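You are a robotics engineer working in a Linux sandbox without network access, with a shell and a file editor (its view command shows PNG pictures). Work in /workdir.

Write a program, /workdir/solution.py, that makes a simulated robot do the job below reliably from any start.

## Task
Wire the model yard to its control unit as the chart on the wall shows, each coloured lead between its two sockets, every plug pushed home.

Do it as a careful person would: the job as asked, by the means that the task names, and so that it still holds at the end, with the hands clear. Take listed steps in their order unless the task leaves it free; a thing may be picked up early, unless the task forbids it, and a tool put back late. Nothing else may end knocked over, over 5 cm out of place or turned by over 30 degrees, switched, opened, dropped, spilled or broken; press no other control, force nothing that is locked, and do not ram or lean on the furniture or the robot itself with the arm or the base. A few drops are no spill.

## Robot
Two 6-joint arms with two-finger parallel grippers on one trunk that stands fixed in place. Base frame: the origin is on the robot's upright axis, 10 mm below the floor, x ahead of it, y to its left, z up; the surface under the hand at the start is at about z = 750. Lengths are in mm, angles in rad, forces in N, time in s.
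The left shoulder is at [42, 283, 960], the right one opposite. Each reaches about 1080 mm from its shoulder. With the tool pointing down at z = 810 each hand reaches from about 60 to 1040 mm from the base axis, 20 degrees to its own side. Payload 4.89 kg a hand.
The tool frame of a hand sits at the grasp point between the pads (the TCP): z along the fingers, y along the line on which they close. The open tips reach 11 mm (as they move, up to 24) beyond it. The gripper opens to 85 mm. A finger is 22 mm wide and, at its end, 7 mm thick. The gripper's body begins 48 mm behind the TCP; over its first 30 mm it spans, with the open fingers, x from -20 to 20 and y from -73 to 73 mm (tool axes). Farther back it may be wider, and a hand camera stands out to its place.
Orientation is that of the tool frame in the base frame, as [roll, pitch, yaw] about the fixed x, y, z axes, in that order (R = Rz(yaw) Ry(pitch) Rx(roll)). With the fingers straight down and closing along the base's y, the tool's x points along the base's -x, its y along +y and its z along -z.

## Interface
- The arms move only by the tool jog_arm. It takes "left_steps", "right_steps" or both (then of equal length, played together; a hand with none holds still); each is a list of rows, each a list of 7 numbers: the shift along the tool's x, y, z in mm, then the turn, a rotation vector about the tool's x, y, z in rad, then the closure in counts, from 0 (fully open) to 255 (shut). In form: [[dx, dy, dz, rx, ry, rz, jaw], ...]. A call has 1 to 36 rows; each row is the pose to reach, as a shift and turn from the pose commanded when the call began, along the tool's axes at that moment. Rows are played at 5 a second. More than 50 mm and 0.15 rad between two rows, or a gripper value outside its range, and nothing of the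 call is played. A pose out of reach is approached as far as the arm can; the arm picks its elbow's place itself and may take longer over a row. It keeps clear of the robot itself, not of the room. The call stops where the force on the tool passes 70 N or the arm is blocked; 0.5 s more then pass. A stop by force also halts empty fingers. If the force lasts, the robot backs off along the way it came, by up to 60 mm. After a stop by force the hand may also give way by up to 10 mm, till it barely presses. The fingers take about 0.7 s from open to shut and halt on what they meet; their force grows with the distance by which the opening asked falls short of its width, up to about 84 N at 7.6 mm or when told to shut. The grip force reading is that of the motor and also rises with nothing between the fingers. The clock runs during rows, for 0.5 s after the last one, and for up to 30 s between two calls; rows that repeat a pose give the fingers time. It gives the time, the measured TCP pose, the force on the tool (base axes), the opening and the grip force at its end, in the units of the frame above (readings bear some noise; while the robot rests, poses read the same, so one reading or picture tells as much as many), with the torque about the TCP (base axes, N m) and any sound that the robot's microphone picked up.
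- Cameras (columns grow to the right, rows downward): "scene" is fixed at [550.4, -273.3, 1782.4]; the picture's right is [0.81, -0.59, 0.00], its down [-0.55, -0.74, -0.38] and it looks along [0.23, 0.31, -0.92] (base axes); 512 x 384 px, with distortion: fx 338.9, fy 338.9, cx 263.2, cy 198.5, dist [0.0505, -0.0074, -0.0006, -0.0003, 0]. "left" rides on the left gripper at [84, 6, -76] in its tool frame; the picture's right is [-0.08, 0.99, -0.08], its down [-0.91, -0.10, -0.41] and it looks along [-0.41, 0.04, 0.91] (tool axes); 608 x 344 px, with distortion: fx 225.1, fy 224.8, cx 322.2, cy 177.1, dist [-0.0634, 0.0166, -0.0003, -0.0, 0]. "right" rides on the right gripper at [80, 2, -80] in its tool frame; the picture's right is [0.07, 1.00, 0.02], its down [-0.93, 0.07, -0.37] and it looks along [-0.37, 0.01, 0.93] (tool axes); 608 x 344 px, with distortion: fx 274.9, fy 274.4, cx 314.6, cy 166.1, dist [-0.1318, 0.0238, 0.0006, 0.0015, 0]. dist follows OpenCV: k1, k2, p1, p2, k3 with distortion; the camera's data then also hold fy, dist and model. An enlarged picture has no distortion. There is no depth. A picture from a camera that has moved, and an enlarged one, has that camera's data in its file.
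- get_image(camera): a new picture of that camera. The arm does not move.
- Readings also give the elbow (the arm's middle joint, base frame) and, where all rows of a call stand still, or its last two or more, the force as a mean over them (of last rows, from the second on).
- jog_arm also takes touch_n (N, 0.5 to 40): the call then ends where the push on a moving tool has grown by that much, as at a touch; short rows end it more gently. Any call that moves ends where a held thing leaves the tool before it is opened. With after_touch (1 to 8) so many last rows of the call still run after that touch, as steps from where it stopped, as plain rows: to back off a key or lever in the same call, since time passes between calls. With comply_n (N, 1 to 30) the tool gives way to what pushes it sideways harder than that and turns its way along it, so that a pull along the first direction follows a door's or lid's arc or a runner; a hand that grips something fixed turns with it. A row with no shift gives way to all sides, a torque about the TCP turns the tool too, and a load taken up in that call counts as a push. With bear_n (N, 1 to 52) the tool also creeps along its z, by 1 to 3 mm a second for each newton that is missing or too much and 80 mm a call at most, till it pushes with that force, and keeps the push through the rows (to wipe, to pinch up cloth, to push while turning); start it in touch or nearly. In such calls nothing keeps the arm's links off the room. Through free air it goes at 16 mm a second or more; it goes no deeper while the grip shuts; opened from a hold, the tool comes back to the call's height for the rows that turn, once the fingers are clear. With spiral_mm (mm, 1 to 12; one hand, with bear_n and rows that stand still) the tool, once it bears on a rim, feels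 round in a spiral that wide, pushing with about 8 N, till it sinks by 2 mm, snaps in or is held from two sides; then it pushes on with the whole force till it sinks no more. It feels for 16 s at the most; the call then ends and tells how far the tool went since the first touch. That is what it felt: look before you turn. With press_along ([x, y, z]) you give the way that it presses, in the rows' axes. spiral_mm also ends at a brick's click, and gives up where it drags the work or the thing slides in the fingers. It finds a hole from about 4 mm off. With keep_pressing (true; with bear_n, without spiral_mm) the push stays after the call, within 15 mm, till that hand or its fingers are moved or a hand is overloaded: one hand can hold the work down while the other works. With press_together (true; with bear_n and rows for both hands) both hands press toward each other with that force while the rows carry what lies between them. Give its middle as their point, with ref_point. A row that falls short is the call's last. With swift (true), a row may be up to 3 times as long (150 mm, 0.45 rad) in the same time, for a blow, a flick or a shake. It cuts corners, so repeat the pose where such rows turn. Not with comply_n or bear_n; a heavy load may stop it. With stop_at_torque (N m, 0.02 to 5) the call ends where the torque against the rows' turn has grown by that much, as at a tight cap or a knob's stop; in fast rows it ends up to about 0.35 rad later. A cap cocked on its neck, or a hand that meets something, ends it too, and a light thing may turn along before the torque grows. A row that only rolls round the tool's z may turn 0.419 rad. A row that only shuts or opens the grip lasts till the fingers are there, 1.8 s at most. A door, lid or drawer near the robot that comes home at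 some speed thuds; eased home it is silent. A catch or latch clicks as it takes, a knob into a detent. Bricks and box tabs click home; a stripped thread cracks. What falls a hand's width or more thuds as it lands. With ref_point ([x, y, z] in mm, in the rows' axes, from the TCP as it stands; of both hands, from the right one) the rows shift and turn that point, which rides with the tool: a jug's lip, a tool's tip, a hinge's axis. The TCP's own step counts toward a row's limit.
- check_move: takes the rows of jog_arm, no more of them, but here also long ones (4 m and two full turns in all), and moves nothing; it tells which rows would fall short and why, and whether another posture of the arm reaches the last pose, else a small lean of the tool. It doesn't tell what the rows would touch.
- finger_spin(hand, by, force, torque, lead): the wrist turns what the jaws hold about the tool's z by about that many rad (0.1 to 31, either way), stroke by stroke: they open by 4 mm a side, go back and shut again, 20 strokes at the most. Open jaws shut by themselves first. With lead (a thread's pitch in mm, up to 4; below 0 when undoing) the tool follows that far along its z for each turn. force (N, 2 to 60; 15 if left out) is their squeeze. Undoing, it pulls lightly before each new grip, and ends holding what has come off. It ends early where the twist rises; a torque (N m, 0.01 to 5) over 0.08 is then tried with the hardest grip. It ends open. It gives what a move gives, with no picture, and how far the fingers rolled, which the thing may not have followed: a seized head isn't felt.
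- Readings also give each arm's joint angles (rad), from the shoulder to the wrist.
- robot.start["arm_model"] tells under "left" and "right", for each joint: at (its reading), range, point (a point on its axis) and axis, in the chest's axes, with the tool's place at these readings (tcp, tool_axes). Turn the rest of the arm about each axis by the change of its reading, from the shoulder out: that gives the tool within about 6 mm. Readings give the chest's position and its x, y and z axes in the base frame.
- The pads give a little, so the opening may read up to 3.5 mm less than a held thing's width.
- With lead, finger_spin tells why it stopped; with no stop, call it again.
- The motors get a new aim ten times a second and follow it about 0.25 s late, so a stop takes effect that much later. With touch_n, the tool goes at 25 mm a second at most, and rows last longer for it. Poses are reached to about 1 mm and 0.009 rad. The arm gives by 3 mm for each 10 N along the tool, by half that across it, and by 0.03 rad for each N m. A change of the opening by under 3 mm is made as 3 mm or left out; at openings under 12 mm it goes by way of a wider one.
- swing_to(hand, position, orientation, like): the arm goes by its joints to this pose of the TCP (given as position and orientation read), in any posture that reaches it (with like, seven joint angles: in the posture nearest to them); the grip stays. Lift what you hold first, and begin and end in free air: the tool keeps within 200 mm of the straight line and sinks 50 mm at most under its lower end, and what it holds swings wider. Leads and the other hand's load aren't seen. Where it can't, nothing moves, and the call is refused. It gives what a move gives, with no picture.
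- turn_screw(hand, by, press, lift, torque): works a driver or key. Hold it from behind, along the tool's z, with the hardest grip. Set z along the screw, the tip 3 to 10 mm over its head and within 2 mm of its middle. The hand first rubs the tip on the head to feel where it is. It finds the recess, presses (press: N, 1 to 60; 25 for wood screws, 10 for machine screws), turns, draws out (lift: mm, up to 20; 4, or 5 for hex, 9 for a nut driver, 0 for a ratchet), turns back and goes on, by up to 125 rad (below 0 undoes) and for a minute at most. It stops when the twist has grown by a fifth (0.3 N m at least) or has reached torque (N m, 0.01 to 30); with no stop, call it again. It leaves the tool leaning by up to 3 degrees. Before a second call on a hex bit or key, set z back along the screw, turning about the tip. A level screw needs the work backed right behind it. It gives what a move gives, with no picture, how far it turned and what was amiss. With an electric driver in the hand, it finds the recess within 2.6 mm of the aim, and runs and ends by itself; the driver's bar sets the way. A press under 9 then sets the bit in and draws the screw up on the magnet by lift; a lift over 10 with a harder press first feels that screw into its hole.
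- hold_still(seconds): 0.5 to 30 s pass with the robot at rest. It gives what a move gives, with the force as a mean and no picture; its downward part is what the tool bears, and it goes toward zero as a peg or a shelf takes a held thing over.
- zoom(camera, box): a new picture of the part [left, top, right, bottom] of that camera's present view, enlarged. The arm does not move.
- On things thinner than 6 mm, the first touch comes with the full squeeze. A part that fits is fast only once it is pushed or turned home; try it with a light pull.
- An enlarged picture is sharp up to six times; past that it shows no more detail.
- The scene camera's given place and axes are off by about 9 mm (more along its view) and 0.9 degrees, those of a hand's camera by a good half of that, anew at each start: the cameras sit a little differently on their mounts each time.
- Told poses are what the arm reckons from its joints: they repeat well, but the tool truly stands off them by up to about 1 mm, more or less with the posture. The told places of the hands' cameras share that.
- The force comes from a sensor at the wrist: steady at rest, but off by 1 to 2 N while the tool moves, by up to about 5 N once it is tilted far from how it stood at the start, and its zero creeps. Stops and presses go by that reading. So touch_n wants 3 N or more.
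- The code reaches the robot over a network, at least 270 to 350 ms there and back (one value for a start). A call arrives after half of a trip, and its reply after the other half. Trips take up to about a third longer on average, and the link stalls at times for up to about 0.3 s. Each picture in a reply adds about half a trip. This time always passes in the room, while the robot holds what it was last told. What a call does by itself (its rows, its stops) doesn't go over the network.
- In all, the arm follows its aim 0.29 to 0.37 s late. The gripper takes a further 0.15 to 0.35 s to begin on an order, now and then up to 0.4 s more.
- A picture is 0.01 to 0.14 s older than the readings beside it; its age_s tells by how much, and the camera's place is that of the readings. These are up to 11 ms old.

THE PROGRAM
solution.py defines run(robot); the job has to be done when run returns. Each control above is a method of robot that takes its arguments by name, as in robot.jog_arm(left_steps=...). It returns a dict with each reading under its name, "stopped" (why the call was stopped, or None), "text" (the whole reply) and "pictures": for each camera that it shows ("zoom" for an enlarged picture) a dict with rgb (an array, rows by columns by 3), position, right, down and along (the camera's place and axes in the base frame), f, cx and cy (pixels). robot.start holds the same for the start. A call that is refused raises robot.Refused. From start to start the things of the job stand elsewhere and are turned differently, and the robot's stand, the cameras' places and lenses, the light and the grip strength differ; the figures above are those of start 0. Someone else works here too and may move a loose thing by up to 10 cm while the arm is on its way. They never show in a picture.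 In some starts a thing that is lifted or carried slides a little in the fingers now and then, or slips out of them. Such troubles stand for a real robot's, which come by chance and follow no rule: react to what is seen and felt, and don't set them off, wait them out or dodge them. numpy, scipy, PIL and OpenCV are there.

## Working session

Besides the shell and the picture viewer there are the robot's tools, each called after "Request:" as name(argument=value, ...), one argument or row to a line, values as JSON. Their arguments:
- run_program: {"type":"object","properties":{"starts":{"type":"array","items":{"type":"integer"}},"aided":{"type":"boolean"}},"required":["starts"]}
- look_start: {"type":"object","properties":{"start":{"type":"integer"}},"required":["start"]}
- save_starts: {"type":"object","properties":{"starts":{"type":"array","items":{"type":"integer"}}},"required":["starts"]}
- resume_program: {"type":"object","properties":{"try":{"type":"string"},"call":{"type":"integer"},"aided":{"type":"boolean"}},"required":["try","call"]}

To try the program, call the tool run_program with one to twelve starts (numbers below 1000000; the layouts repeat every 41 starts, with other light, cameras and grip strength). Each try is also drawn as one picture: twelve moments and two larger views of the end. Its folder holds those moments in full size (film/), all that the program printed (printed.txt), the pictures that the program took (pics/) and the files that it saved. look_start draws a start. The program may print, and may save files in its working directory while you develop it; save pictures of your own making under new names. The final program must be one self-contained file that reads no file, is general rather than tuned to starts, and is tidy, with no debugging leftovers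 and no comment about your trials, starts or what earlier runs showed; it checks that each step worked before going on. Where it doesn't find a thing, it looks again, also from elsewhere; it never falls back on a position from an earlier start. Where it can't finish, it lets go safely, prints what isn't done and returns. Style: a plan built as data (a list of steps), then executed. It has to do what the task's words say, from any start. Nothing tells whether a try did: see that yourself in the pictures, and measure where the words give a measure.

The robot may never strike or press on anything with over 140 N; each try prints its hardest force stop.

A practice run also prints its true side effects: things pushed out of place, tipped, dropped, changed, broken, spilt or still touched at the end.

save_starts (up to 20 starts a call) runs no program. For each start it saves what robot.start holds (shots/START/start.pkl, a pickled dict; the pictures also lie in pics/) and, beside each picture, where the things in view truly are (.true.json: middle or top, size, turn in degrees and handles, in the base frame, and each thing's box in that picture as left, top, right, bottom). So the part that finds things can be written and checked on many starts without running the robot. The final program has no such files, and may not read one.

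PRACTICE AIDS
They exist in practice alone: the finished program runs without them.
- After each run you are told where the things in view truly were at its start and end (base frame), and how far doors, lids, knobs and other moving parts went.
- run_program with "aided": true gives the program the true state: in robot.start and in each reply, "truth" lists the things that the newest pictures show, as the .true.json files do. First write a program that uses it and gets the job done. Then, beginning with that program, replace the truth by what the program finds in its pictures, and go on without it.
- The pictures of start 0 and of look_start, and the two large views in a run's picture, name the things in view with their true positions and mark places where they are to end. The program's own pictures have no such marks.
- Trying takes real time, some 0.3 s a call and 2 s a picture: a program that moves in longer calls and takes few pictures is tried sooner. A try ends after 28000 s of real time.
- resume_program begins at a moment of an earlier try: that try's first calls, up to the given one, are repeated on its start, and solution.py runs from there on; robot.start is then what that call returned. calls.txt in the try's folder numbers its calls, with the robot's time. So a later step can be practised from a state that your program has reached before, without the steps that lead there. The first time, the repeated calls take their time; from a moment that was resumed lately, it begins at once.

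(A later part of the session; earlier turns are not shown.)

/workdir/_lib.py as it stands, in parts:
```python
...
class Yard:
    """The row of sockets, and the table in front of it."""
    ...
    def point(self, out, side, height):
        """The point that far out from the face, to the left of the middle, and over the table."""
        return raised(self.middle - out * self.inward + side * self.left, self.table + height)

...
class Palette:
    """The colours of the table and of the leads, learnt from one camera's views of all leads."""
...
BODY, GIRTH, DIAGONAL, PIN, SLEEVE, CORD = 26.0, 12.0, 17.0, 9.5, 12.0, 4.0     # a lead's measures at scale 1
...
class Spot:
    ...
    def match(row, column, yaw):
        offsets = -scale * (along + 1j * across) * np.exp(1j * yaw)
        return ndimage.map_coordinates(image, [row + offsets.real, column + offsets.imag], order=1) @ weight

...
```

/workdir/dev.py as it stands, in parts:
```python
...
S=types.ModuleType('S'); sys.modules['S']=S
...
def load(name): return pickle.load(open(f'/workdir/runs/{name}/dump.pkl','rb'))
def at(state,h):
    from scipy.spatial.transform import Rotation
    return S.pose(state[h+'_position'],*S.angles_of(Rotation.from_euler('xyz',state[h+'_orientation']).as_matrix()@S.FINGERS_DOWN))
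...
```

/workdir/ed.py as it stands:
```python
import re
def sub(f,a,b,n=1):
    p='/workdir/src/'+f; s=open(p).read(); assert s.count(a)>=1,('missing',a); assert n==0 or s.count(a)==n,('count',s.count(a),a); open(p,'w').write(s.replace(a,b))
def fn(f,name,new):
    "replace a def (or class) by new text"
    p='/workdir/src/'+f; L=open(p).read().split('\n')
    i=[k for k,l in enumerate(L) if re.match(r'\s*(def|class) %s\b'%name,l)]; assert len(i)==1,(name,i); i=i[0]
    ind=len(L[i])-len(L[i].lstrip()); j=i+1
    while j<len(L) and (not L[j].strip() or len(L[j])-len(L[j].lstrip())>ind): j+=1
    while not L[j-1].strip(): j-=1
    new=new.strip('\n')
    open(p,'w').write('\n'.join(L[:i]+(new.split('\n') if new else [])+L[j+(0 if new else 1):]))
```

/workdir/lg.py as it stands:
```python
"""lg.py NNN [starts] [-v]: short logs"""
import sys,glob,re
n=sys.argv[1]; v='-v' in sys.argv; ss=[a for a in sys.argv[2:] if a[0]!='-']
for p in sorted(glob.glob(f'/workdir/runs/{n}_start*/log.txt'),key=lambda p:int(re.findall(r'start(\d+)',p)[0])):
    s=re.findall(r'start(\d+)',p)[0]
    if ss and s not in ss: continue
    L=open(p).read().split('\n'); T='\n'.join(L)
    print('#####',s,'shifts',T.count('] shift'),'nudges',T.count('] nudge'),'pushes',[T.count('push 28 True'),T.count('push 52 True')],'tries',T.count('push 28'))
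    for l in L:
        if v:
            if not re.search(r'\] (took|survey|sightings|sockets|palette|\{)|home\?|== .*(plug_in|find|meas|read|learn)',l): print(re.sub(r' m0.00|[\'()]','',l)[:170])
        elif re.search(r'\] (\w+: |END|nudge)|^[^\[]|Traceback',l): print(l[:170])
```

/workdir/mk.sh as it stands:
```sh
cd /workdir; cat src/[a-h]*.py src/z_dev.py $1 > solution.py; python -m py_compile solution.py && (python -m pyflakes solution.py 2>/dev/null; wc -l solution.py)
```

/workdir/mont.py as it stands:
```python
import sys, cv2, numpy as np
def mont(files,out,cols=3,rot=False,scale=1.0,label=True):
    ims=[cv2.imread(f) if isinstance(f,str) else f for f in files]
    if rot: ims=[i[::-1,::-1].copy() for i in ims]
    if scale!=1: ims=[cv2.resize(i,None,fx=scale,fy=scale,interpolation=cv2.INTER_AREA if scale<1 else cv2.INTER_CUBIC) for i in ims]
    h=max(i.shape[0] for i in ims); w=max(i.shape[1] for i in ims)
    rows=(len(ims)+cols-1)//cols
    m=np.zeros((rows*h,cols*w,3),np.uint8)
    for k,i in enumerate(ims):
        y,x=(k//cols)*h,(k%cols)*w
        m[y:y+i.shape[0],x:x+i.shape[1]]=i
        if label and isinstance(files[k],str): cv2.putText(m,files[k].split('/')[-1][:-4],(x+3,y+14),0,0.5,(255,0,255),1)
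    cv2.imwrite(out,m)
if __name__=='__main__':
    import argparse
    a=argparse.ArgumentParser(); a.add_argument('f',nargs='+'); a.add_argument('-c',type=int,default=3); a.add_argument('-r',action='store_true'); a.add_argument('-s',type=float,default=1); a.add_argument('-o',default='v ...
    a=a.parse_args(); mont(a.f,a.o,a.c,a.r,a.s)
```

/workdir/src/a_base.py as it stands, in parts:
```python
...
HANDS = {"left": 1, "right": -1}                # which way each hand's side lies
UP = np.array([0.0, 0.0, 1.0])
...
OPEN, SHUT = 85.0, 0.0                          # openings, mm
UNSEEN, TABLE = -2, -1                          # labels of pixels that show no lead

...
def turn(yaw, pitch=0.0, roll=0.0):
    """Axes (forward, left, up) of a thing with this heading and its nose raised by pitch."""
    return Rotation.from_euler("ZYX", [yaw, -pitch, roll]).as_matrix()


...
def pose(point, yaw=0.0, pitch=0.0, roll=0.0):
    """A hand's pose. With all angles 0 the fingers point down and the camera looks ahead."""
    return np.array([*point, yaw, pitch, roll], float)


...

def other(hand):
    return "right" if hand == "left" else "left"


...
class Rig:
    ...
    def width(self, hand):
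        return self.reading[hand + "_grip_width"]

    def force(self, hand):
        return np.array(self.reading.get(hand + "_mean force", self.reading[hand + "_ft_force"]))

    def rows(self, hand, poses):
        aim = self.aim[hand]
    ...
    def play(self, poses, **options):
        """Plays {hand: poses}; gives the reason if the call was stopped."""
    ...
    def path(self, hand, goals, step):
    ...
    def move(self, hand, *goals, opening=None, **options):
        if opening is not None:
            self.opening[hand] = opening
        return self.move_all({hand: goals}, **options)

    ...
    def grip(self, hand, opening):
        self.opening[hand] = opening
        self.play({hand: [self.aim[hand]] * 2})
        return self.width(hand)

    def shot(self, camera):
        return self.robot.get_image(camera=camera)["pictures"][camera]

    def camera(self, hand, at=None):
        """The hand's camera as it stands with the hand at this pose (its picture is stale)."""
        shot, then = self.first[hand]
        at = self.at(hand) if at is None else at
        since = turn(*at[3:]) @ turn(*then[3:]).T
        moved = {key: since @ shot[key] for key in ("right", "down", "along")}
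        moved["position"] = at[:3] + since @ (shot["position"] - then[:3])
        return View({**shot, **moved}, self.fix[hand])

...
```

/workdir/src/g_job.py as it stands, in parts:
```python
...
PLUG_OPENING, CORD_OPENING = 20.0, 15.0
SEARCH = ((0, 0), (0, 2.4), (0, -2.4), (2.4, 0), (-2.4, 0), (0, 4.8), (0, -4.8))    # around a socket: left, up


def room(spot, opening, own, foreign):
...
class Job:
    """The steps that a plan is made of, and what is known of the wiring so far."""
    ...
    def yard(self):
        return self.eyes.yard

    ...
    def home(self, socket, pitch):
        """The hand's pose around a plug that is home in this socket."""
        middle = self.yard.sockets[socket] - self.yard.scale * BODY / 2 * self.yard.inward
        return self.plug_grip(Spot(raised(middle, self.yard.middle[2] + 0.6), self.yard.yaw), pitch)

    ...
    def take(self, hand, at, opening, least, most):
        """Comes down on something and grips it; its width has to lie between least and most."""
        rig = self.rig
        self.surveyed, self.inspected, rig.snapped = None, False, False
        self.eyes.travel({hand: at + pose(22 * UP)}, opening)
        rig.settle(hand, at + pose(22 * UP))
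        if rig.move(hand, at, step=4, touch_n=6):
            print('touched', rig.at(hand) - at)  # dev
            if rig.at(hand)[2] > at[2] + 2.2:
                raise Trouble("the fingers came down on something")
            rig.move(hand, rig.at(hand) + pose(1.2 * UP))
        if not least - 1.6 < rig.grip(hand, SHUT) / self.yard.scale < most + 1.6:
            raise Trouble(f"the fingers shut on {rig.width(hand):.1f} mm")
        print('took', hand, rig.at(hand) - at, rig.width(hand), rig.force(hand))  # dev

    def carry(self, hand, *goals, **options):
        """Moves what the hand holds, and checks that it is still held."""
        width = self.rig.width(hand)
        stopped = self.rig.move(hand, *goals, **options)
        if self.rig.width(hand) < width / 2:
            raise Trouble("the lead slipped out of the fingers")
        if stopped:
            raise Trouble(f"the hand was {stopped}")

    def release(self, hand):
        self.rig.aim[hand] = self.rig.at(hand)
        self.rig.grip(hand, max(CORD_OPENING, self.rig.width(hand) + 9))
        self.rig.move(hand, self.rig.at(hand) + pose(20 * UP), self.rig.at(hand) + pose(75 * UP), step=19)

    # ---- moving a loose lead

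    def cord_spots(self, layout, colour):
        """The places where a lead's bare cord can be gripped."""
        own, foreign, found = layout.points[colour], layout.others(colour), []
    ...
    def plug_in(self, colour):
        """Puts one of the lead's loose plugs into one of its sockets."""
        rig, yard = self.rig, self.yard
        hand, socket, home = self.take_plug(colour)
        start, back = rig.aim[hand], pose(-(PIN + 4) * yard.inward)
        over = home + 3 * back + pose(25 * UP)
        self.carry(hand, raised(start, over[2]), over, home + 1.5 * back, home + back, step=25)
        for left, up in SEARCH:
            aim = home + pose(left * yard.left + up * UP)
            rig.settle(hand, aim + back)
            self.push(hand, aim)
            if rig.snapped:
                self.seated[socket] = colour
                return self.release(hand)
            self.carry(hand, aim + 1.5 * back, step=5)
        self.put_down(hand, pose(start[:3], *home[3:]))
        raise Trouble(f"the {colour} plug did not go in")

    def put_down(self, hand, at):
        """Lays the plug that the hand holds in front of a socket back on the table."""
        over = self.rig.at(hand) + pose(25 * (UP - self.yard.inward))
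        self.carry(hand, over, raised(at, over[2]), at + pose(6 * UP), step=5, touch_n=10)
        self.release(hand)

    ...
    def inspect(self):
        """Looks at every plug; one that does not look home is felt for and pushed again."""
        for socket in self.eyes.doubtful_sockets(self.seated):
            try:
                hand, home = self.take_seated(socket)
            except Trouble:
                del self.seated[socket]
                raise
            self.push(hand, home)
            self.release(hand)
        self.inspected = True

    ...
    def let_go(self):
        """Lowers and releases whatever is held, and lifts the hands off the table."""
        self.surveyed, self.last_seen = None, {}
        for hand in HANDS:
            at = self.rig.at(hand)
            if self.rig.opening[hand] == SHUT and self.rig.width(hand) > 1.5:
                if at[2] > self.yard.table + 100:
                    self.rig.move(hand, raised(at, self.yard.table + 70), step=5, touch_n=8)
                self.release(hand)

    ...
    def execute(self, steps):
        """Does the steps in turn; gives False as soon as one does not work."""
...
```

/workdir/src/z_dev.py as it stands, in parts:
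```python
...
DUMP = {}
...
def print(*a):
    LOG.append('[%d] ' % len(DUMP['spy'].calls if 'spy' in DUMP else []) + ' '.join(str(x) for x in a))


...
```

```bash
cd /workdir && ls -t old | head -20; ls runs | tail -30; grep -l "dump.pkl" old/*.py | head; sed -n 180,186p runs/010_start6/calls.txt | cut -c1-300; python - <<'E'
from dev import *
d=load('010_start6')
for k in (182,183,185):
    c=d['calls'][k-1]; print(k,c['reply']['text'][:900]); print([ (t) for t in (c['reply'].get('truth') or []) if 'orange' in str(t)][:3])
E
```

```text
t_col.py
S7.py
x_exp3.py
x_exp2.py
x_job0.py
x_exp1.py
t_ring.py
devcam.py
003_start0
005_start0
006_start0
007_start0
007_start1
007_start10
007_start11
007_start2
007_start3
007_start4
007_start5
007_start6
007_start7
007_start8
007_start9
008_start0
008_start4
009_start4
010_start1
010_start10
010_start11
010_start2
010_start3
010_start4
010_start41
010_start5
010_start6
010_start7
010_start8
010_start9
old/S7.py
old/t_col.py
180 341.5 s jog_arm
181 342.7 s jog_arm
182 345.2 s jog_arm
183 347.7 s jog_arm
184 350.3 s jog_arm
185 352.8 s jog_arm
186 355.4 s jog_arm
182 time: 345.2
left_position: [300.1, 359.3, 1080.1]
left_orientation: [-3.141, -0.002, 3.138]
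left_ft_force: [0.0, -0.3, 0.3]
left_moment: [0.03, 0.01, 0.0]
left_grip_width: 85.2
left_finger_force: 0.0
left_joint angles: [-0.323, -0.721, 0.0, 2.182, 1.459, 1.571, -0.326]
left_elbow: [-204.1, 324.1, 1279.0]
right_position: [817.6, -156.9, 801.4]
right_orientation: [3.14, -0.005, 3.114]
right_ft_force: [-1.2, -0.1, -1.0]
right_moment: [-0.01, 0.1, 0.02]
right_grip_width: 11.6
right_finger_force: 79.5
right_joint angles: [0.166, 0.925, 0.0, 1.1, 2.019, 1.569, 0.194]
right_elbow: [393.9, -357.2, 1216.1]
right joints allow a turn about the tool's z of: [2.793, -3.142]
chest position: [-0.0, 0.1, 960.1]
chest axes: [[1.0, 0.0, 0.0], [0.0, 1.0, 0.0], [0.0, 0.0, 1.0]]
stopped in row 9 (right hand): the force on the tool changed by as much as was asked; the commanded pose now lies on the row's line
[{'name': 'orange lead', 'centre': [697.0, -146.0, 753.0], 'corners': [[672.0, -100.0, 742.0], [613.0, -208.0, 743.0], [799.0, -156.0, 785.0], [697.0, -93.0, 739.0]], 'top_z': 786.0}, {'name': 'orange plug', 'centre': [595.0, -219.0, 743.0], 'size': [11.0, 11.0, 45.0], 'yaw': 121.0, 'tilt': 90, 'foot_top_z': [737.0, 748.0]}, {'name': 'orange plug', 'centre': [820.0, -157.0, 782.0], 'size': [11.0, 11.0, 45.0], 'yaw': -92.0, 'tilt': 82, 'foot_top_z': [773.0, 791.0]}]
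183 time: 347.7
left_position: [299.7, 359.1, 1080.4]
left_orientation: [-3.141, -0.002, 3.138]
left_ft_force: [0.0, -0.3, 0.1]
left_mean force: [0.21, -0.23, 0.16]
left_moment: [0.03, 0.01, 0.0]
left_grip_width: 85.2
left_finger_force: 0.1
left_joint angles: [-0.323, -0.721, 0.0, 2.182, 1.459, 1.571, -0.326]
left_elbow: [-204.1, 324.1, 1279.0]
right_position: [820.9, -157.3, 802.9]
right_orientation: [-3.136, -0.04, 3.115]
right_ft_force: [-26.1, 0.0, 4.1]
right_mean force: [-21.37, -0.78, 4.18]
right_moment: [0.04, 0.58, 0.0]
right_grip_width: 11.6
right_finger_force: 79.8
right_joint angles: [0.164, 0.951, 0.0, 1.037, 1.946, 1.569, 0.19]
right_elbow: [400.1, -356.0, 1207.0]
right joints allow a turn about the tool's z of: [2.793, -3.142]
chest position: [-0.4, 0.1, 960.1]
chest axes: [[1.0, 0.0, 0.0007], [0.0, 1.0, 0.0], [-0.0007, 0.0, 1.0]]
[{'name': 'orange lead', 'centre': [699.0, -147.0, 755.0], 'corners': [[614.0, -208.0, 743.0], [614.0, -208.0, 743.0], [802.0, -157.0, 787.0], [701.0, -95.0, 739.0]], 'top_z': 788.0}, {'name': 'orange plug', 'centre': [596.0, -218.0, 743.0], 'size': [11.0, 11.0, 45.0], 'yaw': 120.0, 'tilt': 90, 'foot_top_z': [737.0, 748.0]}, {'name': 'orange plug', 'centre': [823.0, -157.0, 783.0], 'size': [11.0, 11.0, 45.0], 'yaw': -91.0, 'tilt': 80, 'foot_top_z': [774.0, 793.0]}]
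185 time: 352.8
left_position: [299.2, 359.3, 1080.6]
left_orientation: [-3.141, -0.002, 3.138]
left_ft_force: [0.5, -0.2, 0.3]
left_mean force: [0.2, -0.21, 0.14]
left_moment: [0.01, 0.08, 0.0]
left_grip_width: 85.2
left_finger_force: 0.1
left_joint angles: [-0.323, -0.721, 0.0, 2.182, 1.459, 1.571, -0.326]
left_elbow: [-204.1, 324.1, 1279.0]
right_position: [822.1, -157.5, 803.4]
right_orientation: [-3.136, -0.068, 3.117]
right_ft_force: [-53.2, 1.2, 1.8]
right_mean force: [-52.36, 0.96, 1.82]
right_moment: [-0.04, 0.7, -0.13]
right_grip_width: 11.6
right_finger_force: 80.1
right_joint angles: [0.162, 0.969, 0.0, 0.997, 1.895, 1.562, 0.187]
right_elbow: [403.9, -357.0, 1200.9]
right joints allow a turn about the tool's z of: [2.793, -3.142]
chest position: [-1.0, 0.0, 960.0]
chest axes: [[1.0, 0.0, 0.0013], [0.0, 1.0, 0.0], [-0.0013, 0.0, 1.0]]
[{'name': 'orange lead', 'centre': [700.0, -147.0, 756.0], 'corners': [[614.0, -208.0, 743.0], [614.0, -208.0, 743.0], [803.0, -157.0, 788.0], [702.0, -96.0, 739.0]], 'top_z': 789.0}, {'name': 'orange plug', 'centre': [596.0, -218.0, 743.0], 'size': [11.0, 11.0, 45.0], 'yaw': 120.0, 'tilt': 90, 'foot_top_z': [737.0, 748.0]}, {'name': 'orange plug', 'centre': [823.0, -157.0, 784.0], 'size': [11.0, 11.0, 45.0], 'yaw': -91.0, 'tilt': 78, 'foot_top_z': [774.0, 794.0]}]
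```

```bash
cd /workdir && cat > t_tilt.py <<'E'
from dev import *
import re,glob
n=sys.argv[1]
for name in sorted(glob.glob(f'runs/{n}_start*')):
    name=name[5:]
    if len(sys.argv)>2 and name.split('start')[1] not in sys.argv[2:]: continue
    d=load(name); y=S.Yard(d['sockets']); L=open(f'runs/{name}/log.txt').read().split('\n')
    for i,l in enumerate(L):
        m=re.match(r'\[(\d+)\] plug (\w+) (\w+) (\d+) pitch (\S+)',l)
        if not m or m[2]=='white': continue
        k0=int(m[1]); col,h,s=m[2],m[3],int(m[4]); ks=[]; res=[]
        for l2 in L[i+1:]:
            k=int(re.match(r'\[(\d+)',l2)[1])
            if 'took' in l2: ks+= [k-1,k]
            elif 'push 28' in l2:
                if res: break
                ks+=[k-2,k-1,k]; res.append('True' in l2)
            elif 'push' in l2: ks+=[k]; res.append('True' in l2)
            elif 'touched' not in l2: break
        if not res: continue
        out=[]
        for k in ks:
            c=d['calls'][k-1]; a=at(c['state'],h)
            t=[t for t in c['reply'].get('truth') or [] if t['name']==col+' plug']
            if not t: out.append('?'); continue
            t=min(t,key=lambda t:np.linalg.norm(np.array(t['centre'])-a[:3]))
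            out.append('%d/%+.0f/%+.0f'%(90-t.get('tilt',0),np.degrees(a[4]-float(m[5])),(t['yaw']-np.degrees(y.yaw))%180-90))
        print(name[9:],k0,col[:3],h[0],s,m[5],'OK ' if res[-1] else 'BAD',' '.join(out))
E
python t_tilt.py 010 2 4 5 6 7
```

```text
2 177 red r 4 0.00 OK  0/-0/-28 0/-0/-28 0/-0/+0 0/-0/+0 3/-3/-1
2 195 red l 0 0.08 BAD 3/-0/+43 3/-0/+43 3/-0/-1 3/-1/-1 6/-3/+0 8/-6/+0 8/-6/+0
2 280 red l 0 0.08 OK  0/+0/-37 0/+0/-38 0/+0/-1 0/-0/-1 2/-2/-4
2 334 ora r 11 0.00 BAD 4/-0/-25 4/-0/-25 3/+0/+0 4/+0/+0 6/-3/-1 9/-5/-1 9/-6/-1
4 98 red r 4 0.00 OK  0/-0/+23 0/-0/+22 0/-0/+1 0/-0/+1 2/-3/-0 3/-4/-0
4 118 red l 0 0.24 OK  0/-0/+73 0/+0/+73 0/+0/-0 1/-0/-0 2/-2/+1 4/-3/-0
4 188 ora r 8 0.00 BAD 3/-0/-6 3/-0/-7 3/+0/+1 3/-0/+1 6/-4/-0 8/-6/-0 9/-6/-0
4 280 ora r 8 0.00 BAD 5/-0/-3 5/-0/-4 4/-0/-0 4/-0/-0 8/-3/-0 10/-6/-0 10/-6/-0
4 371 ora r 8 0.00 OK  0/-0/+20 0/-0/+20 0/+0/+1 0/+0/+1 3/-3/-0 4/-4/-0
4 385 ora r 11 0.00 BAD 13/-0/+74 13/-0/+73 13/+0/-1 13/-0/-0 16/-3/-0 18/-4/-0 18/-4/-0
4 472 blu r 3 0.00 OK  0/-0/-35 0/-0/-35 0/-0/-0 0/-1/-0 3/-3/-3 2/-2/-2
4 489 blu l 1 0.28 OK  0/+0/-66 0/-0/-67 0/-0/-0 0/-1/-0 3/-4/+1 5/-5/-0
4 521 yel r 10 0.00 BAD 5/-0/-0 5/-0/-0 5/-0/-0 6/-1/-0 7/-2/-0 10/-5/-0 10/-5/-0
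5 99 ora r 8 0.00 OK  0/-0/+11 0/-0/+11 0/-0/+0 0/-0/+0 1/-2/+0
5 127 ora r 11 0.00 OK  2/-0/-75 2/-0/-75 2/+0/-1 2/+0/-1 3/-1/+0
5 216 red l 0 0.00 OK  0/+0/+6 0/+0/+6 0/+0/+0 0/+0/+0 1/-1/+0
5 242 red l 4 0.00 OK  0/+0/+19 0/+0/+19 0/+0/+0 0/-0/+0 2/-1/+0
5 265 yel r 6 0.00 OK  1/-0/+5 1/-0/+5 1/-0/+0 1/-1/+0 3/-2/-1
5 279 yel r 10 0.00 BAD 19/-0/+71 19/+0/+74 18/+1/+0 18/+1/+0 22/-2/+0 23/-3/+0 23/-4/+0
6 172 ora r 8 0.00 BAD 9/-0/-10 8/-0/-10 8/-0/-0 8/-0/-0 10/-2/+1 12/-4/+1 12/-4/+1
6 262 ora r 11 0.00 OK  0/+0/-41 0/+0/-41 -2/+0/-0 -2/-0/-0 0/-2/-0
6 276 ora r 8 0.00 OK  0/+0/+71 0/+0/+71 0/+0/+1 0/+0/+1 2/-2/-0
6 312 blu l 3 0.00 OK  0/-0/-13 0/-0/-14 0/-0/-0 0/-1/-0 3/-3/-0
6 328 blu l 1 0.00 OK  0/+1/+58 0/+1/+58 0/+0/+1 0/+0/+1 2/-1/-0
6 364 yel r 6 0.00 OK  0/+0/+1 0/+0/+1 0/-0/-0 0/-0/-0 1/-1/-0
6 379 yel r 10 0.00 OK  0/-0/+85 0/-0/+85 -2/+0/-0 -2/+0/-0 0/-2/-0
6 412 gre r 7 0.00 OK  0/+0/+17 0/+0/+18 0/+0/-0 0/+0/-0 3/-3/-0
6 428 gre r 9 0.00 OK  0/+0/+67 0/+0/+68 0/-0/-0 0/+0/-0 2/-2/-0
7 99 ora r 8 0.00 OK  0/-0/+32 0/+0/+33 0/+0/-0 0/-0/-0 3/-3/-0 4/-4/-0
7 124 ora r 11 0.00 OK  0/-0/-25 0/-0/-26 0/+0/-0 0/-0/-0 2/-2/-0 3/-3/-0
7 225 red l 0 0.00 OK  0/-0/+4 0/-0/+6 -1/-0/+1 0/-0/+1 2/-2/+1 3/-3/-0
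7 240 red l 4 0.00 OK  0/-0/-82 0/-0/-81 0/+1/+1 0/+1/+1 2/-2/+1 4/-4/-0
7 288 yel r 6 0.00 OK  0/-0/+51 0/-0/+51 0/-0/+1 0/-0/+1 2/-2/-0 3/-3/-0
7 307 yel r 10 0.00 OK  0/+0/+31 0/+0/-72 -3/-0/+89 -3/-0/+89 -1/-2/+65 1/-4/-67
7 346 blu l 3 0.00 OK  0/-0/-17 0/-0/-18 0/+0/+1 0/+0/+1 2/-2/+1
7 361 blu l 1 0.00 OK  0/-0/+90 0/-0/+89 -1/+0/+1 0/-0/+1 2/-3/+1 4/-4/-0
7 398 gre r 9 0.00 OK  0/-0/-0 0/-0/-0 0/-0/-0 0/-0/-0 3/-3/-0 4/-4/-0
7 416 gre r 7 0.00 OK  0/+0/-61 0/+0/-61 0/-0/+1 0/-0/+1 2/-2/-0 3/-3/-0
```

```bash
cd /workdir && python - <<'E'
from dev import *
import re,glob
# widths when shut and empty; pitch after relax
for s in (1,2,3,4,5,6,7,8,9,10,11,41):
    d=load(f'010_start{s}')
    w=[(c['state']['left_grip_width'],c['state']['right_grip_width'],c['state']['left_finger_force']) for c in d['calls'][3:30] if c['name']=='jog_arm']
    w=np.array(w); print(s,w.min(0),w.max(0),end=' | ')
    L=open(f'runs/010_start{s}/log.txt').read()
    print(sorted(float(x) for x in re.findall(r'took \w+ \[.*?\] (\S+)',L) if float(x)<8), re.findall(r'shut on (\S+)',L))
d=load('010_start6')
for k in range(181,188):
    c=d['calls'][k-1]; print(k,at(c['state'],'right'),c['state']['right_ft_force'],c['state']['right_moment'],{a:b for a,b in c['kw'].items() if 'steps' not in a})
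d=load('010_start41')
for k in range(457,466):
    c=d['calls'][k-1]; print(k,at(c['state'],'left'),c['state']['left_ft_force'],c['state']['left_grip_width'],{a:b for a,b in c['kw'].items() if 'steps' not in a},c['reply'].get('stopped'))
E
python lg.py 010 41 -v | grep -A6 "^\[45[0-9]"
```

```text
1 [ 0.   0.  72.5] [ 0.   0.  73.8] | [2.3, 2.3, 2.3, 2.3] ['2.0', '1.7', '1.3']
2 [ 0.   0.  71.5] [ 0.   0.  72.5] | [2.4, 2.4, 2.4, 2.4, 2.4, 2.8, 2.8] ['0.8', '2.0']
3 [ 0.   0.  64.2] [ 0.   0.  64.9] | [2.8, 2.8, 2.8, 2.8, 2.8, 2.8, 2.8, 2.8] ['0.9']
4 [ 0.   0.  68.7] [ 0.   0.  69.7] | [2.5, 2.5, 2.5, 2.5, 2.5, 2.5, 2.8, 2.8, 2.8] []
5 [ 0.   0.  67.8] [ 0.   0.  69.2] | [2.4, 2.4, 2.8, 2.8, 2.8, 2.8, 2.8, 2.8] []
6 [ 0.   0.  57.1] [ 0.   0.  58.1] | [2.4, 2.4, 2.4, 2.8, 2.8, 2.8, 2.8, 2.8, 2.8] ['0.8', '0.8']
7 [ 0.   0.  47.3] [ 0.  0. 48.] | [2.4, 2.9, 2.9, 2.9, 2.9, 2.9, 2.9, 2.9, 2.9, 2.9, 2.9, 3.2] ['1.3', '0.0', '0.0']
8 [ 0.   0.  28.6] [ 0.   0.  29.4] | [2.4, 2.4, 2.4, 2.9, 2.9, 2.9, 2.9, 2.9, 3.2, 3.2, 3.2, 3.2, 3.2, 3.2] []
9 [ 0.   0.  55.6] [ 0.   0.  56.5] | [2.3, 2.3, 2.9, 2.9, 2.9, 2.9, 2.9] []
10 [ 0.   0.  50.7] [ 0.   0.  51.9] | [2.4, 2.8, 2.8, 2.8, 2.8, 2.8, 2.8, 3.2, 3.2] ['1.6', '1.6', '1.6', '2.0']
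11 [ 0.   0.  41.2] [ 0.   0.  42.1] | [2.4, 2.9, 2.9, 2.9, 2.9, 3.3, 3.3, 3.3, 3.3] ['2.0', '2.0']
41 [ 0.   0.  16.6] [ 0.   0.  17.6] | [2.9, 3.3, 3.3, 3.3, 3.5, 3.5, 3.5, 3.5, 3.5, 3.5] []
181 [ 811.5  -157.1   801.5    -0.03   -0.      0.  ] [-0.1, -0.4, -0.9] [0.05, 0.0, 0.0] {}
182 [ 817.6  -156.9   801.4    -0.03   -0.01    0.  ] [-1.2, -0.1, -1.0] [-0.01, 0.1, 0.02] {'touch_n': 7}
183 [ 820.9  -157.3   802.9    -0.03   -0.04   -0.01] [-26.1, 0.0, 4.1] [0.04, 0.58, 0.0] {'bear_n': 28, 'comply_n': 4, 'press_along': [-0.9999823602712, -0.003198216106721822, -0.0050050534636860745]}
184 [ 822.   -157.5   803.4    -0.03   -0.07   -0.01] [-53.1, 1.0, 3.4] [0.0, 0.85, -0.12] {'bear_n': 52, 'comply_n': 4, 'press_along': [-0.9991912677375272, -0.004429754023352211, -0.039964831494275405]}
185 [ 822.1  -157.5   803.4    -0.02   -0.07   -0.01] [-53.2, 1.2, 1.8] [-0.04, 0.7, -0.13] {'bear_n': 52, 'comply_n': 4, 'press_along': [-0.9977475133525276, -0.004580532919697544, -0.06692472126964223]}
186 [ 820.4  -157.6   801.9    -0.02    0.01    0.  ] [-4.1, 0.6, -5.7] [0.08, 0.24, 0.01] {'bear_n': 2, 'comply_n': 4, 'press_along': [-0.997669676933215, -0.006586050087004645, -0.06791052696177562]}
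187 [ 806.8  -157.    805.6    -0.03    0.01    0.  ] [0.5, 0.4, -0.1] [-0.06, 0.1, 0.0] {}
457 [836.1   -1.1  814.7    0.14   0.    -0.01] [0.2, 0.0, -0.9] 12.1 {} None
458 [837.2   -1.3  815.8    0.14   0.    -0.01] [0.3, 0.0, -1.0] 12.1 {} None
459 [837.2   -1.3  815.8    0.14   0.    -0.01] [0.5, 0.0, -0.7] 12.1 {} None
460 [844.5   -0.3  814.6    0.15  -0.    -0.01] [2.1, -0.2, -3.1] 12.1 {'touch_n': 7} stopped in row 8 (left hand): the force on the tool changed by as much as was asked; the commanded pose now lies on the row's line, as far along as the tool got
461 [852.1    0.7  814.7    0.14  -0.03   0.02] [-31.6, 4.2, 0.9] 12.1 {'bear_n': 28, 'comply_n': 4, 'press_along': [-0.9999914125893652, 0.0010615183654541418, -0.004005986306197999]} None
462 [851.    -0.   815.6    0.16  -0.08   0.03] [-14.7, 7.4, 3.7] 12.1 {'bear_n': 2, 'comply_n': 4, 'press_along': [-0.9995112033531124, 0.004690341849557534, -0.030908818562795686]} stopped in row 8 (left hand): the force on the tool passed its limit at 84 N (the readings are from after the stop); the commanded pose is now the measured one
463 [851.     0.1  815.7    0.16  -0.08   0.03] [0.4, -0.3, -0.3] 21.1 {} None
464 [850.7   -0.1  851.6    0.16  -0.08   0.03] [0.4, 0.1, -1.1] 21.1 {} None
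465 [670.    70.2  989.6    0.14  -0.48  -0.  ] [0.0, 0.8, -1.2] 84.7 {} None
[451] scan white 225 60 [o234 s76 a2 m0.90, 28, o259 s132 a27 m0.88, 27]
[451] plug white left 5 pitch 0.00
[461]   push 28 True short -2.0 side -0.3 up -0.6 [-20.66   2.1    0.61] 12.1
[466] scan white 220 116 [o213 s147 a124 m0.89, 17]
[466] plug white left 2 pitch 0.00
[472]   push 28 True short -2.4 side -0.1 up -0.1 [-19.91  -0.57   1.46] 12.1
[475] == 982s inspect
[485] END 1004.1 12 True Counter{None: 473, snap: 12}
```

```bash
cd /workdir && python - <<'E'
from dev import *
import re,glob
for s in (1,2,3,4,5,6,7,8,9,10,11,41):
    d=load(f'010_start{s}')
    w=[(c['state'][h+'_grip_width'],c['state'][h+'_finger_force']) for c in d['calls'] for h in S.HANDS if c['kw'].get('bear_n')==28 and h+'_steps' in c['kw']]
    L=open(f'runs/010_start{s}/log.txt').read()
    print(s,np.median(w,0),'scale %.3f'%S.Yard(d['sockets']).scale,L.count('push 28 True'),L.count('push 52 True'),'short at snap',sorted(float(x) for x in re.findall(r'True short (\S+)',L)))
E
cat old/x_exp3.py | head -40
```

```text
1 [11.2 95.8] scale 0.955 4 0 short at snap [-0.9, -0.6, -0.4, -0.1]
2 [11.6  96.65] scale 0.974 2 0 short at snap [0.1, 0.7]
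3 [12.1  80.75] scale 0.996 10 0 short at snap [-2.1, -1.2, -0.9, -0.7, -0.4, -0.2, 0.6, 0.6, 0.8, 1.8]
4 [11.2 86.7] scale 0.952 0 5 short at snap [-1.5, -1.4, -1.3, -0.9, -0.5]
5 [11.2 85.7] scale 0.941 5 0 short at snap [-0.0, 0.8, 0.9, 1.2, 1.8]
6 [11.6 79.6] scale 0.957 8 0 short at snap [-1.5, -0.7, -0.6, -0.3, -0.2, -0.2, 0.4, 1.5]
7 [11.5 61.7] scale 0.976 2 12 short at snap [-2.7, -2.5, -2.5, -1.4, -0.7, -0.7, -0.6, -0.4, -0.3, -0.0, 0.2, 0.5, 0.5, 2.0]
8 [11.2 35.9] scale 0.946 10 2 short at snap [-3.2, -2.3, -1.1, -1.0, -0.5, -0.5, -0.5, 0.2, 0.8, 1.2, 1.3, 1.6]
9 [11.3  81.95] scale 0.942 4 0 short at snap [-0.9, -0.4, 1.3, 2.5]
10 [11.2 63.6] scale 0.928 7 0 short at snap [-3.2, -1.0, -0.6, 0.2, 0.6, 0.9, 2.7]
11 [12.1  53.55] scale 0.994 12 0 short at snap [-2.2, -1.8, -1.3, -1.1, -1.0, -0.8, -0.4, -0.3, -0.3, 0.1, 1.0, 1.4]
41 [12.1  20.65] scale 1.000 12 0 short at snap [-2.4, -2.0, -1.9, -0.9, -0.4, -0.4, -0.2, -0.1, 0.1, 0.7, 0.8, 1.0]


class Job:
    def __init__(self, robot):
        self.rig = Rig(robot)
        self.yard = None

    def find_yard(self):
        rig = self.rig
        rig.opening = {hand: SHUT for hand in HANDS}
        for ahead, shift, pitch in ((560, -60, 0.55), (500, -60, 0.6), (620, -100, 0.55), (560, 20, 0.45)):
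            rays, origins = [], []
            rig.move_all({hand: [pose([ahead, shift + 190 * side, 1040], 0, pitch)] for hand, side in HANDS.items()})
            for hand in HANDS:
                views = [rig.zoom(hand, [left, 90, left + 280, 250]) for left in (50, 280)]
                rays.append(number_rings(views))
                origins.append(views[0].origin)
            both = sorted(set(rays[0]) & set(rays[1]))
            if len(both) >= 4:
                step, middle = np.polyfit(ROW[both], [meet(origins, [r[k] for r in rays]) for k in both], 1)
                self.yard = Yard(middle + np.outer(ROW, step))
                if 0.8 < self.yard.scale < 1.2:
                    DUMP['wall'] = {h: rig.shot(h) for h in HANDS}
                    return
        raise Trouble("the row of sockets was not found")

    def park(self, hand):
        self.rig.move(hand, pose([430, 330 if hand == "left" else -330, 1040]))

    def calibrate(self):
        rig, yard, pictures = self.rig, self.yard, []
        DUMP['labels'] = []
        for hand, side in HANDS.items():
            self.park(other(hand))
            for along, distance, yaw, slant in (
                    (4.5, 230, 0, 0.95), (3.5, 230, -0.7, 0.7), (4.0, 210, 0, 0.45), (2.5, 230, 0.7, 0.7),
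                    (1.0, 230, 0, 0.95), (1.0, 230, -0.7, 0.7), (2.0, 330, 0, 0.8)):
                target = yard.middle + side * along * yard.pitch * yard.left
                options = [rig.facing(hand, target, distance, yard.yaw + side * yaw, slant + more) for more in np.arange(0, 0.45, 0.05)]
                options = [at for at in options if rig.arms[hand].reaches(at)]
```

```bash
cd /workdir && python - <<'E'
from ed import *
sub('a_base.py','''def other(hand):''','''def tilted(at, pivot, angle):
    """The pose with its nose raised by this angle about the pivot."""
    return pose(pivot + turn(at[3], angle) @ turn(at[3]).T @ (at[:3] - pivot), at[3], at[4] + angle)


def other(hand):''')
sub('a_base.py','''UNSEEN, TABLE''','''GIVE = 0.22                                     # of arm and pads across the tool, mm per N
UNSEEN, TABLE''')
fn('a_base.py','bear','''
    def press(self, hand, way, force, at=None):
        """Shifts the hand's aim (from this pose) along that way, so far that it pushes with about this force."""
        goal = (self.aim[hand] if at is None else at) + pose(GIVE * (force + self.force(hand) @ way) * way)
        if not self.play({hand: self.path(hand, [goal, goal, goal], 1.0)}):
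            self.aim[hand] = goal
''')
fn('g_job.py','push','''
    def push(self, hand, socket, home):
        """Pushes the held plug till it snaps in. One that sticks in the hole sits askew, so its tail is lowered."""
        rig, inward = self.rig, self.yard.inward
        rig.move(hand, home + pose(3 * inward), step=1.5, touch_n=7)
        print('  touch short %.1f' % ((home - rig.at(hand))[:3] @ inward), rig.force(hand))  # dev
        for force, tilt in PUSHES:
            rig.press(hand, inward, force, tilted(rig.aim[hand], self.yard.sockets[socket] + PIN * inward, tilt))
            short = (home - rig.at(hand))[:3] @ inward + GIVE / 3 * force
            print('  push', force, rig.snapped, 'short %.1f side %.1f up %.1f pitch %.2f' % (short, (rig.at(hand) - home)[:3] @ self.yard.left, (rig.at(hand) - home)[2], (rig.at(hand) - home)[4]), rig.force(hand) @ turn(self.yard.yaw), rig.width(hand))  # dev
            if rig.snapped or force > 20 and not -1 < short < PIN - 2.5:
                break
        rig.press(hand, inward, 6)
''')
sub('g_job.py','''# around a socket: left, up
''','''# around a socket: left, up
PUSHES = ((18, 0), (30, 0), (45, 0), (58, 0), *[(55, 0.09)] * 4)                    # force, further tilt
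''')
sub('g_job.py','self.push(hand, aim)','self.push(hand, socket, aim)')
sub('g_job.py','self.push(hand, home)','self.push(hand, socket, home)')
sub('g_job.py','''        start, back = rig.aim[hand]''','''        home = tilted(home, yard.sockets[socket] + PIN * yard.inward, 0.05)
        start, back = rig.aim[hand]''')
sub('g_job.py','''if not least - 1.6 < rig.grip(hand, SHUT) / self.yard.scale < most + 1.6:''','''if not least - 3.6 < rig.grip(hand, SHUT) / self.yard.scale < most + 1.6:''')
sub('g_job.py','''self.rig.width(hand) < width / 2:''','''self.rig.width(hand) < max(width - 6, 0.3):''')
sub('g_job.py','''self.rig.width(hand) > 1.5:''','''self.rig.width(hand) > 0.2:''')
E
cat > x_res.py <<'E'


def main(robot):
    import json, re, glob
    todo = json.load(open('/workdir/resume.json'))
    for name, call, steps in todo:
        d = pickle.load(open(f'/workdir/runs/{name}/dump.pkl', 'rb'))
        st = d['calls'][call - 1]['state']
        if all(np.linalg.norm(np.subtract(st[h + '_position'], robot.start.get(h + '_position', st[h + '_position']))) < 1.5 for h in HANDS) and abs(st['time'] - robot.start['time']) < 8:
            break
    else:
        print('no match', robot.start.keys(), robot.start['time']); return
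    now = robot.start if 'left_position' in robot.start else st
    robot.start = d['start']
    job = Job(robot); rig = job.rig
    rig.reading = now; rig.aim = {h: rig.at(h) for h in HANDS}; rig.fix = d['fix']
    rig.opening = {h: OPEN if rig.width(h) > 60 else SHUT for h in HANDS}
    job.eyes.yard = Yard(d['sockets'])
    for h in HANDS:
        p = Palette.__new__(Palette); p.__dict__ = d['pal' + h]; job.eyes.palettes[h] = p
    for k in ('fix', 'sockets', 'palleft', 'palright'): DUMP[k] = d[k]
    job.wiring = dict(blue=(1, 3), red=(0, 4), white=(2, 5), yellow=(6, 10), green=(7, 9), orange=(8, 11))
    for l in open(f'/workdir/runs/{name}/log.txt'):
        m = re.match(r'\[(\d+)\] (.*)', l)
        if not m or int(m[1]) > call: continue
        p = re.match(r'plug (\w+) \w+ (\d+)', m[2])
        if p: last = p
        if re.search(r'push \d+ True', l): job.seated[int(last[2])] = last[1]
        p = re.match(r'scan (\w+) (\S+) (\S+)', m[2])
        if p: job.last_seen = {p[1]: job.yard.point(float(p[2]), float(p[3]), 5)}
    print('resumed', name, call, job.seated)
    if steps == 'all':
        job.finish()
    else:
        job.execute([(getattr(job, s[0]), *s[1:]) for s in steps])
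    print('END', job.rig.reading['time'], len(job.seated), job.inspected, Counter(c['reply'].get('heard') for c in robot.calls))
E
cat > resume.json <<'E'
[["010_start5",278,[["plug_in","yellow"]]],["010_start4",187,[["plug_in","orange"],["plug_in","orange"]]],["010_start4",384,[["plug_in","orange"]]],["010_start6",171,[["plug_in","orange"],["plug_in","orange"]]]]
E
sh mk.sh x_res.py
```

```text
1302 solution.py
```

Request:
resume_program(
  try="010_start5",
  call=278,
  aided=true,
)

```text
start 5: the program ran to its end; ended at 690 s after 69 calls; force stops 0; side effects: yellow lead b is still touched; picture: runs/011_start5/film.png
truly, at the start (base frame, mm): green lead middle [588.0, 307.0, 749.0]; green plug middle [696.0, 276.0, 752.0], turned -121.0 degrees; green plug middle [667.0, 228.0, 752.0], turned -121.0 degrees; red lead middle [648.0, 165.0, 749.0]; red plug middle [756.0, 196.0, 752.0], turned -88.0 degrees; red plug middle [757.0, 140.0, 752.0], turned -88.0 degrees; yellow lead middle [643.0, -18.0, 749.0]; yellow plug middle [705.0, 76.0, 752.0], turned -48.0 degrees; yellow plug middle [743.0, 34.0, 752.0], turned -48.0 degrees; blue lead middle [603.0, -147.0, 749.0]; blue plug middle [671.0, -58.0, 752.0], turned -52.0 degrees; blue plug middle [705.0, -102.0, 752.0], turned -52.0 degrees; orange lead middle [587.0, -272.0, 749.0]; orange plug middle [684.0, -216.0, 752.0], turned -74.0 degrees; orange plug middle [700.0, -270.0, 752.0], turned -74.0 degrees; white lead middle [678.0, -349.0, 749.0]
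truly, at the end (base frame, mm): green lead middle [421.0, 238.0, 749.0]; green plug middle [515.0, 280.0, 752.0], turned -89.0 degrees; green plug middle [541.0, 219.0, 752.0], turned -84.0 degrees; red lead middle [705.0, 135.0, 778.0]; red plug middle [792.0, 34.0, 789.0], turned -85.0 degrees; red plug middle [781.0, 245.0, 789.0], turned -85.0 degrees; yellow lead middle [626.0, -118.0, 793.0]; yellow plug middle [799.0, -60.0, 789.0], turned -84.0 degrees; yellow plug middle [577.0, -224.0, 835.0], turned -108.0 degrees; blue lead middle [407.0, 15.0, 749.0]; blue plug middle [499.0, 63.0, 752.0], turned -87.0 degrees; blue plug middle [527.0, 1.0, 752.0], turned -79.0 degrees; orange lead middle [716.0, -245.0, 768.0]; orange plug middle [807.0, -153.0, 789.0], turned -85.0 degrees; orange plug middle [825.0, -316.0, 789.0], turned -86.0 degrees; white lead middle [458.0, -437.0, 750.0]
```

```bash
cd /workdir && cut -c1-150 runs/011_start5/log.txt | head -50; python - <<'E'
from dev import *
d=load('011_start5')
for k in list(range(3,14))+list(range(60,70)):
    c=d['calls'][k-1]; a=at(c['state'],'right'); t=[t for t in c['reply'].get('truth') or [] if t['name']=='yellow plug']
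    t=min(t,key=lambda t:np.linalg.norm(np.array(t['centre'])-a[:3])) if t else {}
    print(k,a,c['state']['right_grip_width'],c['state']['right_ft_force'],t.get('centre'),t.get('yaw'),t.get('tilt'),t.get('foot_top_z'),str(c['reply'].get('stopped'))[:30])
print(S.Yard(d['sockets']).table,d['sockets'][10])
E
```

```text
[0] resumed 010_start5 278 {8: 'orange', 11: 'orange', 0: 'red', 4: 'red', 6: 'yellow'}
[0] PLAN []
[0] == 544s plug_in yellow
[2] scan yellow 283 -106 [('o258 s-172 a-111 m0.97', 50)]
[4] scan yellow 258 -172 [('o258 s-172 a-108 m0.95', 50)]
[4] plug yellow right 10 pitch 0.00
[10] took right [-0.064 -0.101 -0.338  0.005 -0.005 -0.007] 11.2 [0.87 0.2  0.75]
[15]   touch short 8.1 [ 0.2  0.2 -0.3]
[16]   push 18 False short 8.1 side 0.3 up 0.6 pitch -0.02 [-12.034   0.19    3.4  ] 11.2
[17]   push 30 False short 8.7 side 0.2 up 0.9 pitch -0.03 [-23.201   0.059   5.89 ] 11.2
[23]   touch short 5.6 [-0.2 -0.2  0.2]
[24]   push 18 False short 6.8 side 0.1 up -0.3 pitch -0.00 [-11.511  -0.043   2.14 ] 11.2
[25]   push 30 False short 5.8 side -0.1 up -0.6 pitch -0.01 [-20.539  -0.778   2.91 ] 11.2
[26]   push 45 False short 6.8 side -0.1 up -0.5 pitch -0.02 [-38.672  -2.684   6.42 ] 11.2
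[27]   push 58 False short 7.6 side -0.1 up -0.4 pitch -0.02 [-51.796  -3.199   8.25 ] 11.2
[31]   touch short 8.1 [-0.5  0.4  0.1]
[32]   push 18 False short 9.1 side -0.0 up -0.5 pitch -0.01 [-10.325  -0.019   1.83 ] 11.2
[33]   push 30 False short 9.7 side 0.1 up -0.9 pitch -0.02 [-25.401  -1.098   3.28 ] 11.2
[39]   touch short 7.9 [ 0.4 -0.3  0. ]
[40]   push 18 False short 9.2 side 0.8 up -0.6 pitch -0.01 [-11.467  -0.618   1.93 ] 11.2
[41]   push 30 False short 9.7 side 0.7 up -0.4 pitch -0.02 [-26.966  -0.48    4.67 ] 11.2
[46]   touch short 8.1 [-0.1  0.   0. ]
[47]   push 18 False short 8.3 side 1.7 up 0.7 pitch 0.00 [-9.475  2.923  4.02 ] 11.2
[48]   push 30 False short 6.5 side 2.3 up 1.9 pitch -0.00 [-16.059   3.635   6.82 ] 11.2
[49]   push 45 False short 7.0 side 1.9 up 2.1 pitch -0.01 [-36.614   4.413  10.64 ] 11.2
[54]   touch short 6.5 [-0.1  0.  -1.9]
[55]   push 18 False short 7.9 side -0.0 up -1.2 pitch -0.01 [-11.249  -0.155  -2.64 ] 11.2
[56]   push 30 False short 7.2 side 0.1 up -2.3 pitch -0.02 [-19.054   0.466  -1.16 ] 11.2
[60]   touch short 8.1 [-1.2  0.2  0. ]
[61]   push 18 False short 9.2 side 0.3 up -0.8 pitch -0.00 [-11.424   0.281   1.95 ] 11.2
[62]   push 30 False short 9.8 side 0.2 up -0.6 pitch -0.02 [-22.657  -0.166   2.29 ] 11.2
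[69] plug_in: the yellow plug did not go in
[69] END 690.0 5 False Counter({None: 69})
3 [ 611.9  -249.1   981.3     0.08   -0.47    0.  ] 85.2 [1.0, 1.3, 1.1] [570.0, -226.0, 756.0] 166.0 71 [744.0, 769.0] None
4 [ 611.9  -249.1   981.3     0.08   -0.47    0.  ] 85.2 [1.0, 1.3, 1.1] [570.0, -226.0, 756.0] 166.0 71 [744.0, 769.0] None
5 [ 569.7  -222.7   795.5    -1.81   -0.     -0.01] 20.0 [0.8, 0.4, 0.1] [570.0, -226.0, 756.0] 166.0 71 [744.0, 769.0] None
6 [ 570.5  -223.8   794.3    -1.81   -0.     -0.01] 20.0 [0.5, 0.4, -0.1] [570.0, -226.0, 756.0] 166.0 71 [744.0, 769.0] None
7 [ 571.1  -223.1   795.4    -1.81   -0.     -0.01] 20.0 [0.4, 0.2, -0.2] [570.0, -226.0, 756.0] 166.0 71 [744.0, 769.0] None
8 [ 571.2  -223.1   795.4    -1.81   -0.     -0.01] 20.0 [0.1, 0.4, -0.2] [570.0, -226.0, 756.0] 166.0 71 [744.0, 769.0] None
9 [ 570.6  -223.5   772.5    -1.81   -0.     -0.01] 20.0 [0.7, 0.1, 0.5] [570.0, -226.0, 756.0] 166.0 71 [744.0, 769.0] None
10 [ 570.7  -223.5   772.7    -1.81   -0.     -0.01] 11.2 [0.8, 0.4, 0.7] [570.0, -226.0, 756.0] 166.0 71 [744.0, 769.0] None
11 [ 805.3  -270.1   807.6     0.08    0.04    0.01] 11.2 [0.2, -0.1, -0.5] [808.0, -270.0, 791.0] -86.0 74 [780.0, 803.0] None
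12 [ 805.9  -271.    808.9     0.08    0.04    0.01] 11.2 [0.6, 0.1, -0.3] [809.0, -271.0, 792.0] -86.0 74 [781.0, 804.0] None
13 [ 804.3  -270.7   809.      0.08    0.04    0.01] 11.2 [0.7, 0.1, -0.3] [807.0, -270.0, 792.0] -86.0 74 [781.0, 804.0] None
60 [ 810.6  -270.1   803.      0.08    0.06    0.  ] 11.2 [-1.2, 0.2, 0.0] [813.0, -270.0, 787.0] -86.0 74 [775.0, 798.0] stopped in row 7 (right hand):
61 [ 810.8  -270.1   803.2     0.08    0.05    0.  ] 11.2 [-11.4, -0.5, 1.9] [814.0, -270.0, 787.0] -86.0 74 [775.0, 798.0] None
62 [ 811.1  -270.1   803.4     0.07    0.03    0.  ] 11.2 [-22.7, -1.9, 2.4] [814.0, -270.0, 787.0] -86.0 73 [775.0, 799.0] None
63 [ 810.9  -270.    802.9     0.08    0.04    0.  ] 11.2 [-14.7, -0.9, 0.8] [814.0, -270.0, 786.0] -86.0 74 [775.0, 798.0] None
64 [ 799.2  -271.3   805.1     0.09    0.06    0.  ] 11.2 [1.0, 0.5, -0.3] [802.0, -271.0, 789.0] -86.0 74 [777.0, 800.0] None
65 [ 696.4  -254.5   830.9     0.08    0.06    0.  ] 11.2 [0.8, 0.2, -0.2] [699.0, -254.0, 814.0] -86.0 74 [803.0, 826.0] None
66 [ 580.9  -226.5   830.2     0.08    0.06    0.  ] 11.2 [0.9, -0.1, 0.0] [584.0, -226.0, 814.0] -86.0 74 [802.0, 825.0] None
67 [ 570.7  -224.1   779.1     0.09    0.06    0.  ] 11.2 [0.3, 0.4, 0.2] [574.0, -224.0, 763.0] -86.0 74 [751.0, 774.0] None
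68 [ 570.7  -224.2   779.1     0.09    0.06    0.  ] 20.8 [0.4, 0.5, -0.1] [577.0, -224.0, 759.0] -108.0 83 [749.0, 770.0] None
69 [ 570.8  -224.3   854.5     0.08    0.06    0.  ] 20.8 [0.4, 0.5, -0.4] [577.0, -224.0, 835.0] -108.0 83 [824.0, 845.0] None
746.8376173819761 [ 834.87 -268.42  788.94]
```

```bash
cd /workdir && python - <<'E'
from ed import *
sub('a_base.py','''GIVE = 0.22                                     # of arm and pads across the tool, mm per N
''','''GIVE = 0.28                                     # of the arm, at the fingertips, mm per N
''')
sub('a_base.py','''def other(hand):''','''def carried(point, then, now):
    """Where a point has got to that rides with a hand from one pose to another."""
    return now[:3] + turn(*now[3:]) @ turn(*then[3:]).T @ (point - then[:3])


def other(hand):''')
fn('a_base.py','tilted','''
def tilted(at, pivot, angle):
    """The pose with its nose raised by this angle about the pivot."""
    leaning = at + pose(np.zeros(3), pitch=angle)
    return leaning + pose(pivot - carried(pivot, at, leaning))
''')
sub('a_base.py','''at[:3] + since @ (shot["position"] - then[:3])''','''carried(shot["position"], then, at)''')
fn('a_base.py','force','''
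    def force(self, hand):
        return np.array(self.reading[hand + "_ft_force"])
''')
fn('a_base.py','press','''
    def strain(self, hand, goal):
        """Aims at a goal that the hand may be held back from."""
        if not self.play({hand: self.path(hand, [goal, goal, goal], 1.5)}):
            self.aim[hand] = goal
''')
fn('g_job.py','push','''
    def push(self, hand, socket, home):
        """Pushes the held plug till it snaps in. One that sticks in the hole sits askew, so its tail is lowered."""
        rig, inward = self.rig, self.yard.inward
        bottom = self.yard.sockets[socket] + PIN * inward

        def pin(at):
            return carried(bottom, home, at)

        rig.move(hand, home + pose(3 * inward), step=1.5, touch_n=7)
        print('  touch short %.1f' % ((home - rig.at(hand))[:3] @ inward), rig.force(hand))  # dev
        for force, tilt in PUSHES:
            lag = pin(rig.at(hand)) - pin(rig.aim[hand])
            shift = lag + (GIVE * (force + rig.force(hand) @ inward) - lag @ inward) * inward
            rig.strain(hand, tilted(rig.aim[hand], pin(rig.aim[hand]), tilt) + pose(shift))
            short = (bottom - pin(rig.at(hand))) @ inward
            print('  push', force, rig.snapped, 'short %.1f side %.1f up %.1f pitch %.2f' % (short, *((pin(rig.at(hand)) - bottom) @ turn(self.yard.yaw))[1:], (rig.at(hand) - home)[4]), (rig.force(hand) @ turn(self.yard.yaw)).round(1), rig.width(hand))  # dev
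            if rig.snapped or force > 20 and not -3 < short < 0.72 * PIN:
                break
        rig.strain(hand, rig.aim[hand] + pose(pin(rig.at(hand)) - pin(rig.aim[hand]) + inward))
        print('  relaxed', (rig.force(hand) @ turn(self.yard.yaw)).round(1), rig.reading[hand + '_moment'])  # dev
''')
fn('g_job.py','release','''
    def release(self, hand):
        """Opens a little, and wide once the tips are over what lies beside them."""
        rig = self.rig
        rig.grip(hand, max(CORD_OPENING, rig.width(hand) + 9))
        rig.move(hand, rig.aim[hand] + pose(14 * UP), step=10)
        rig.grip(hand, 55.0)
        rig.move(hand, rig.aim[hand] + pose(60 * UP), step=19)
''')
sub('g_job.py','self.put_down(hand, pose(start[:3], *home[3:]))','self.put_down(hand, start)')
sub('g_job.py','at + pose(6 * UP), step=5','at + pose(2 * UP), step=5')
E
sh mk.sh x_res.py
```

```text
1318 solution.py
```

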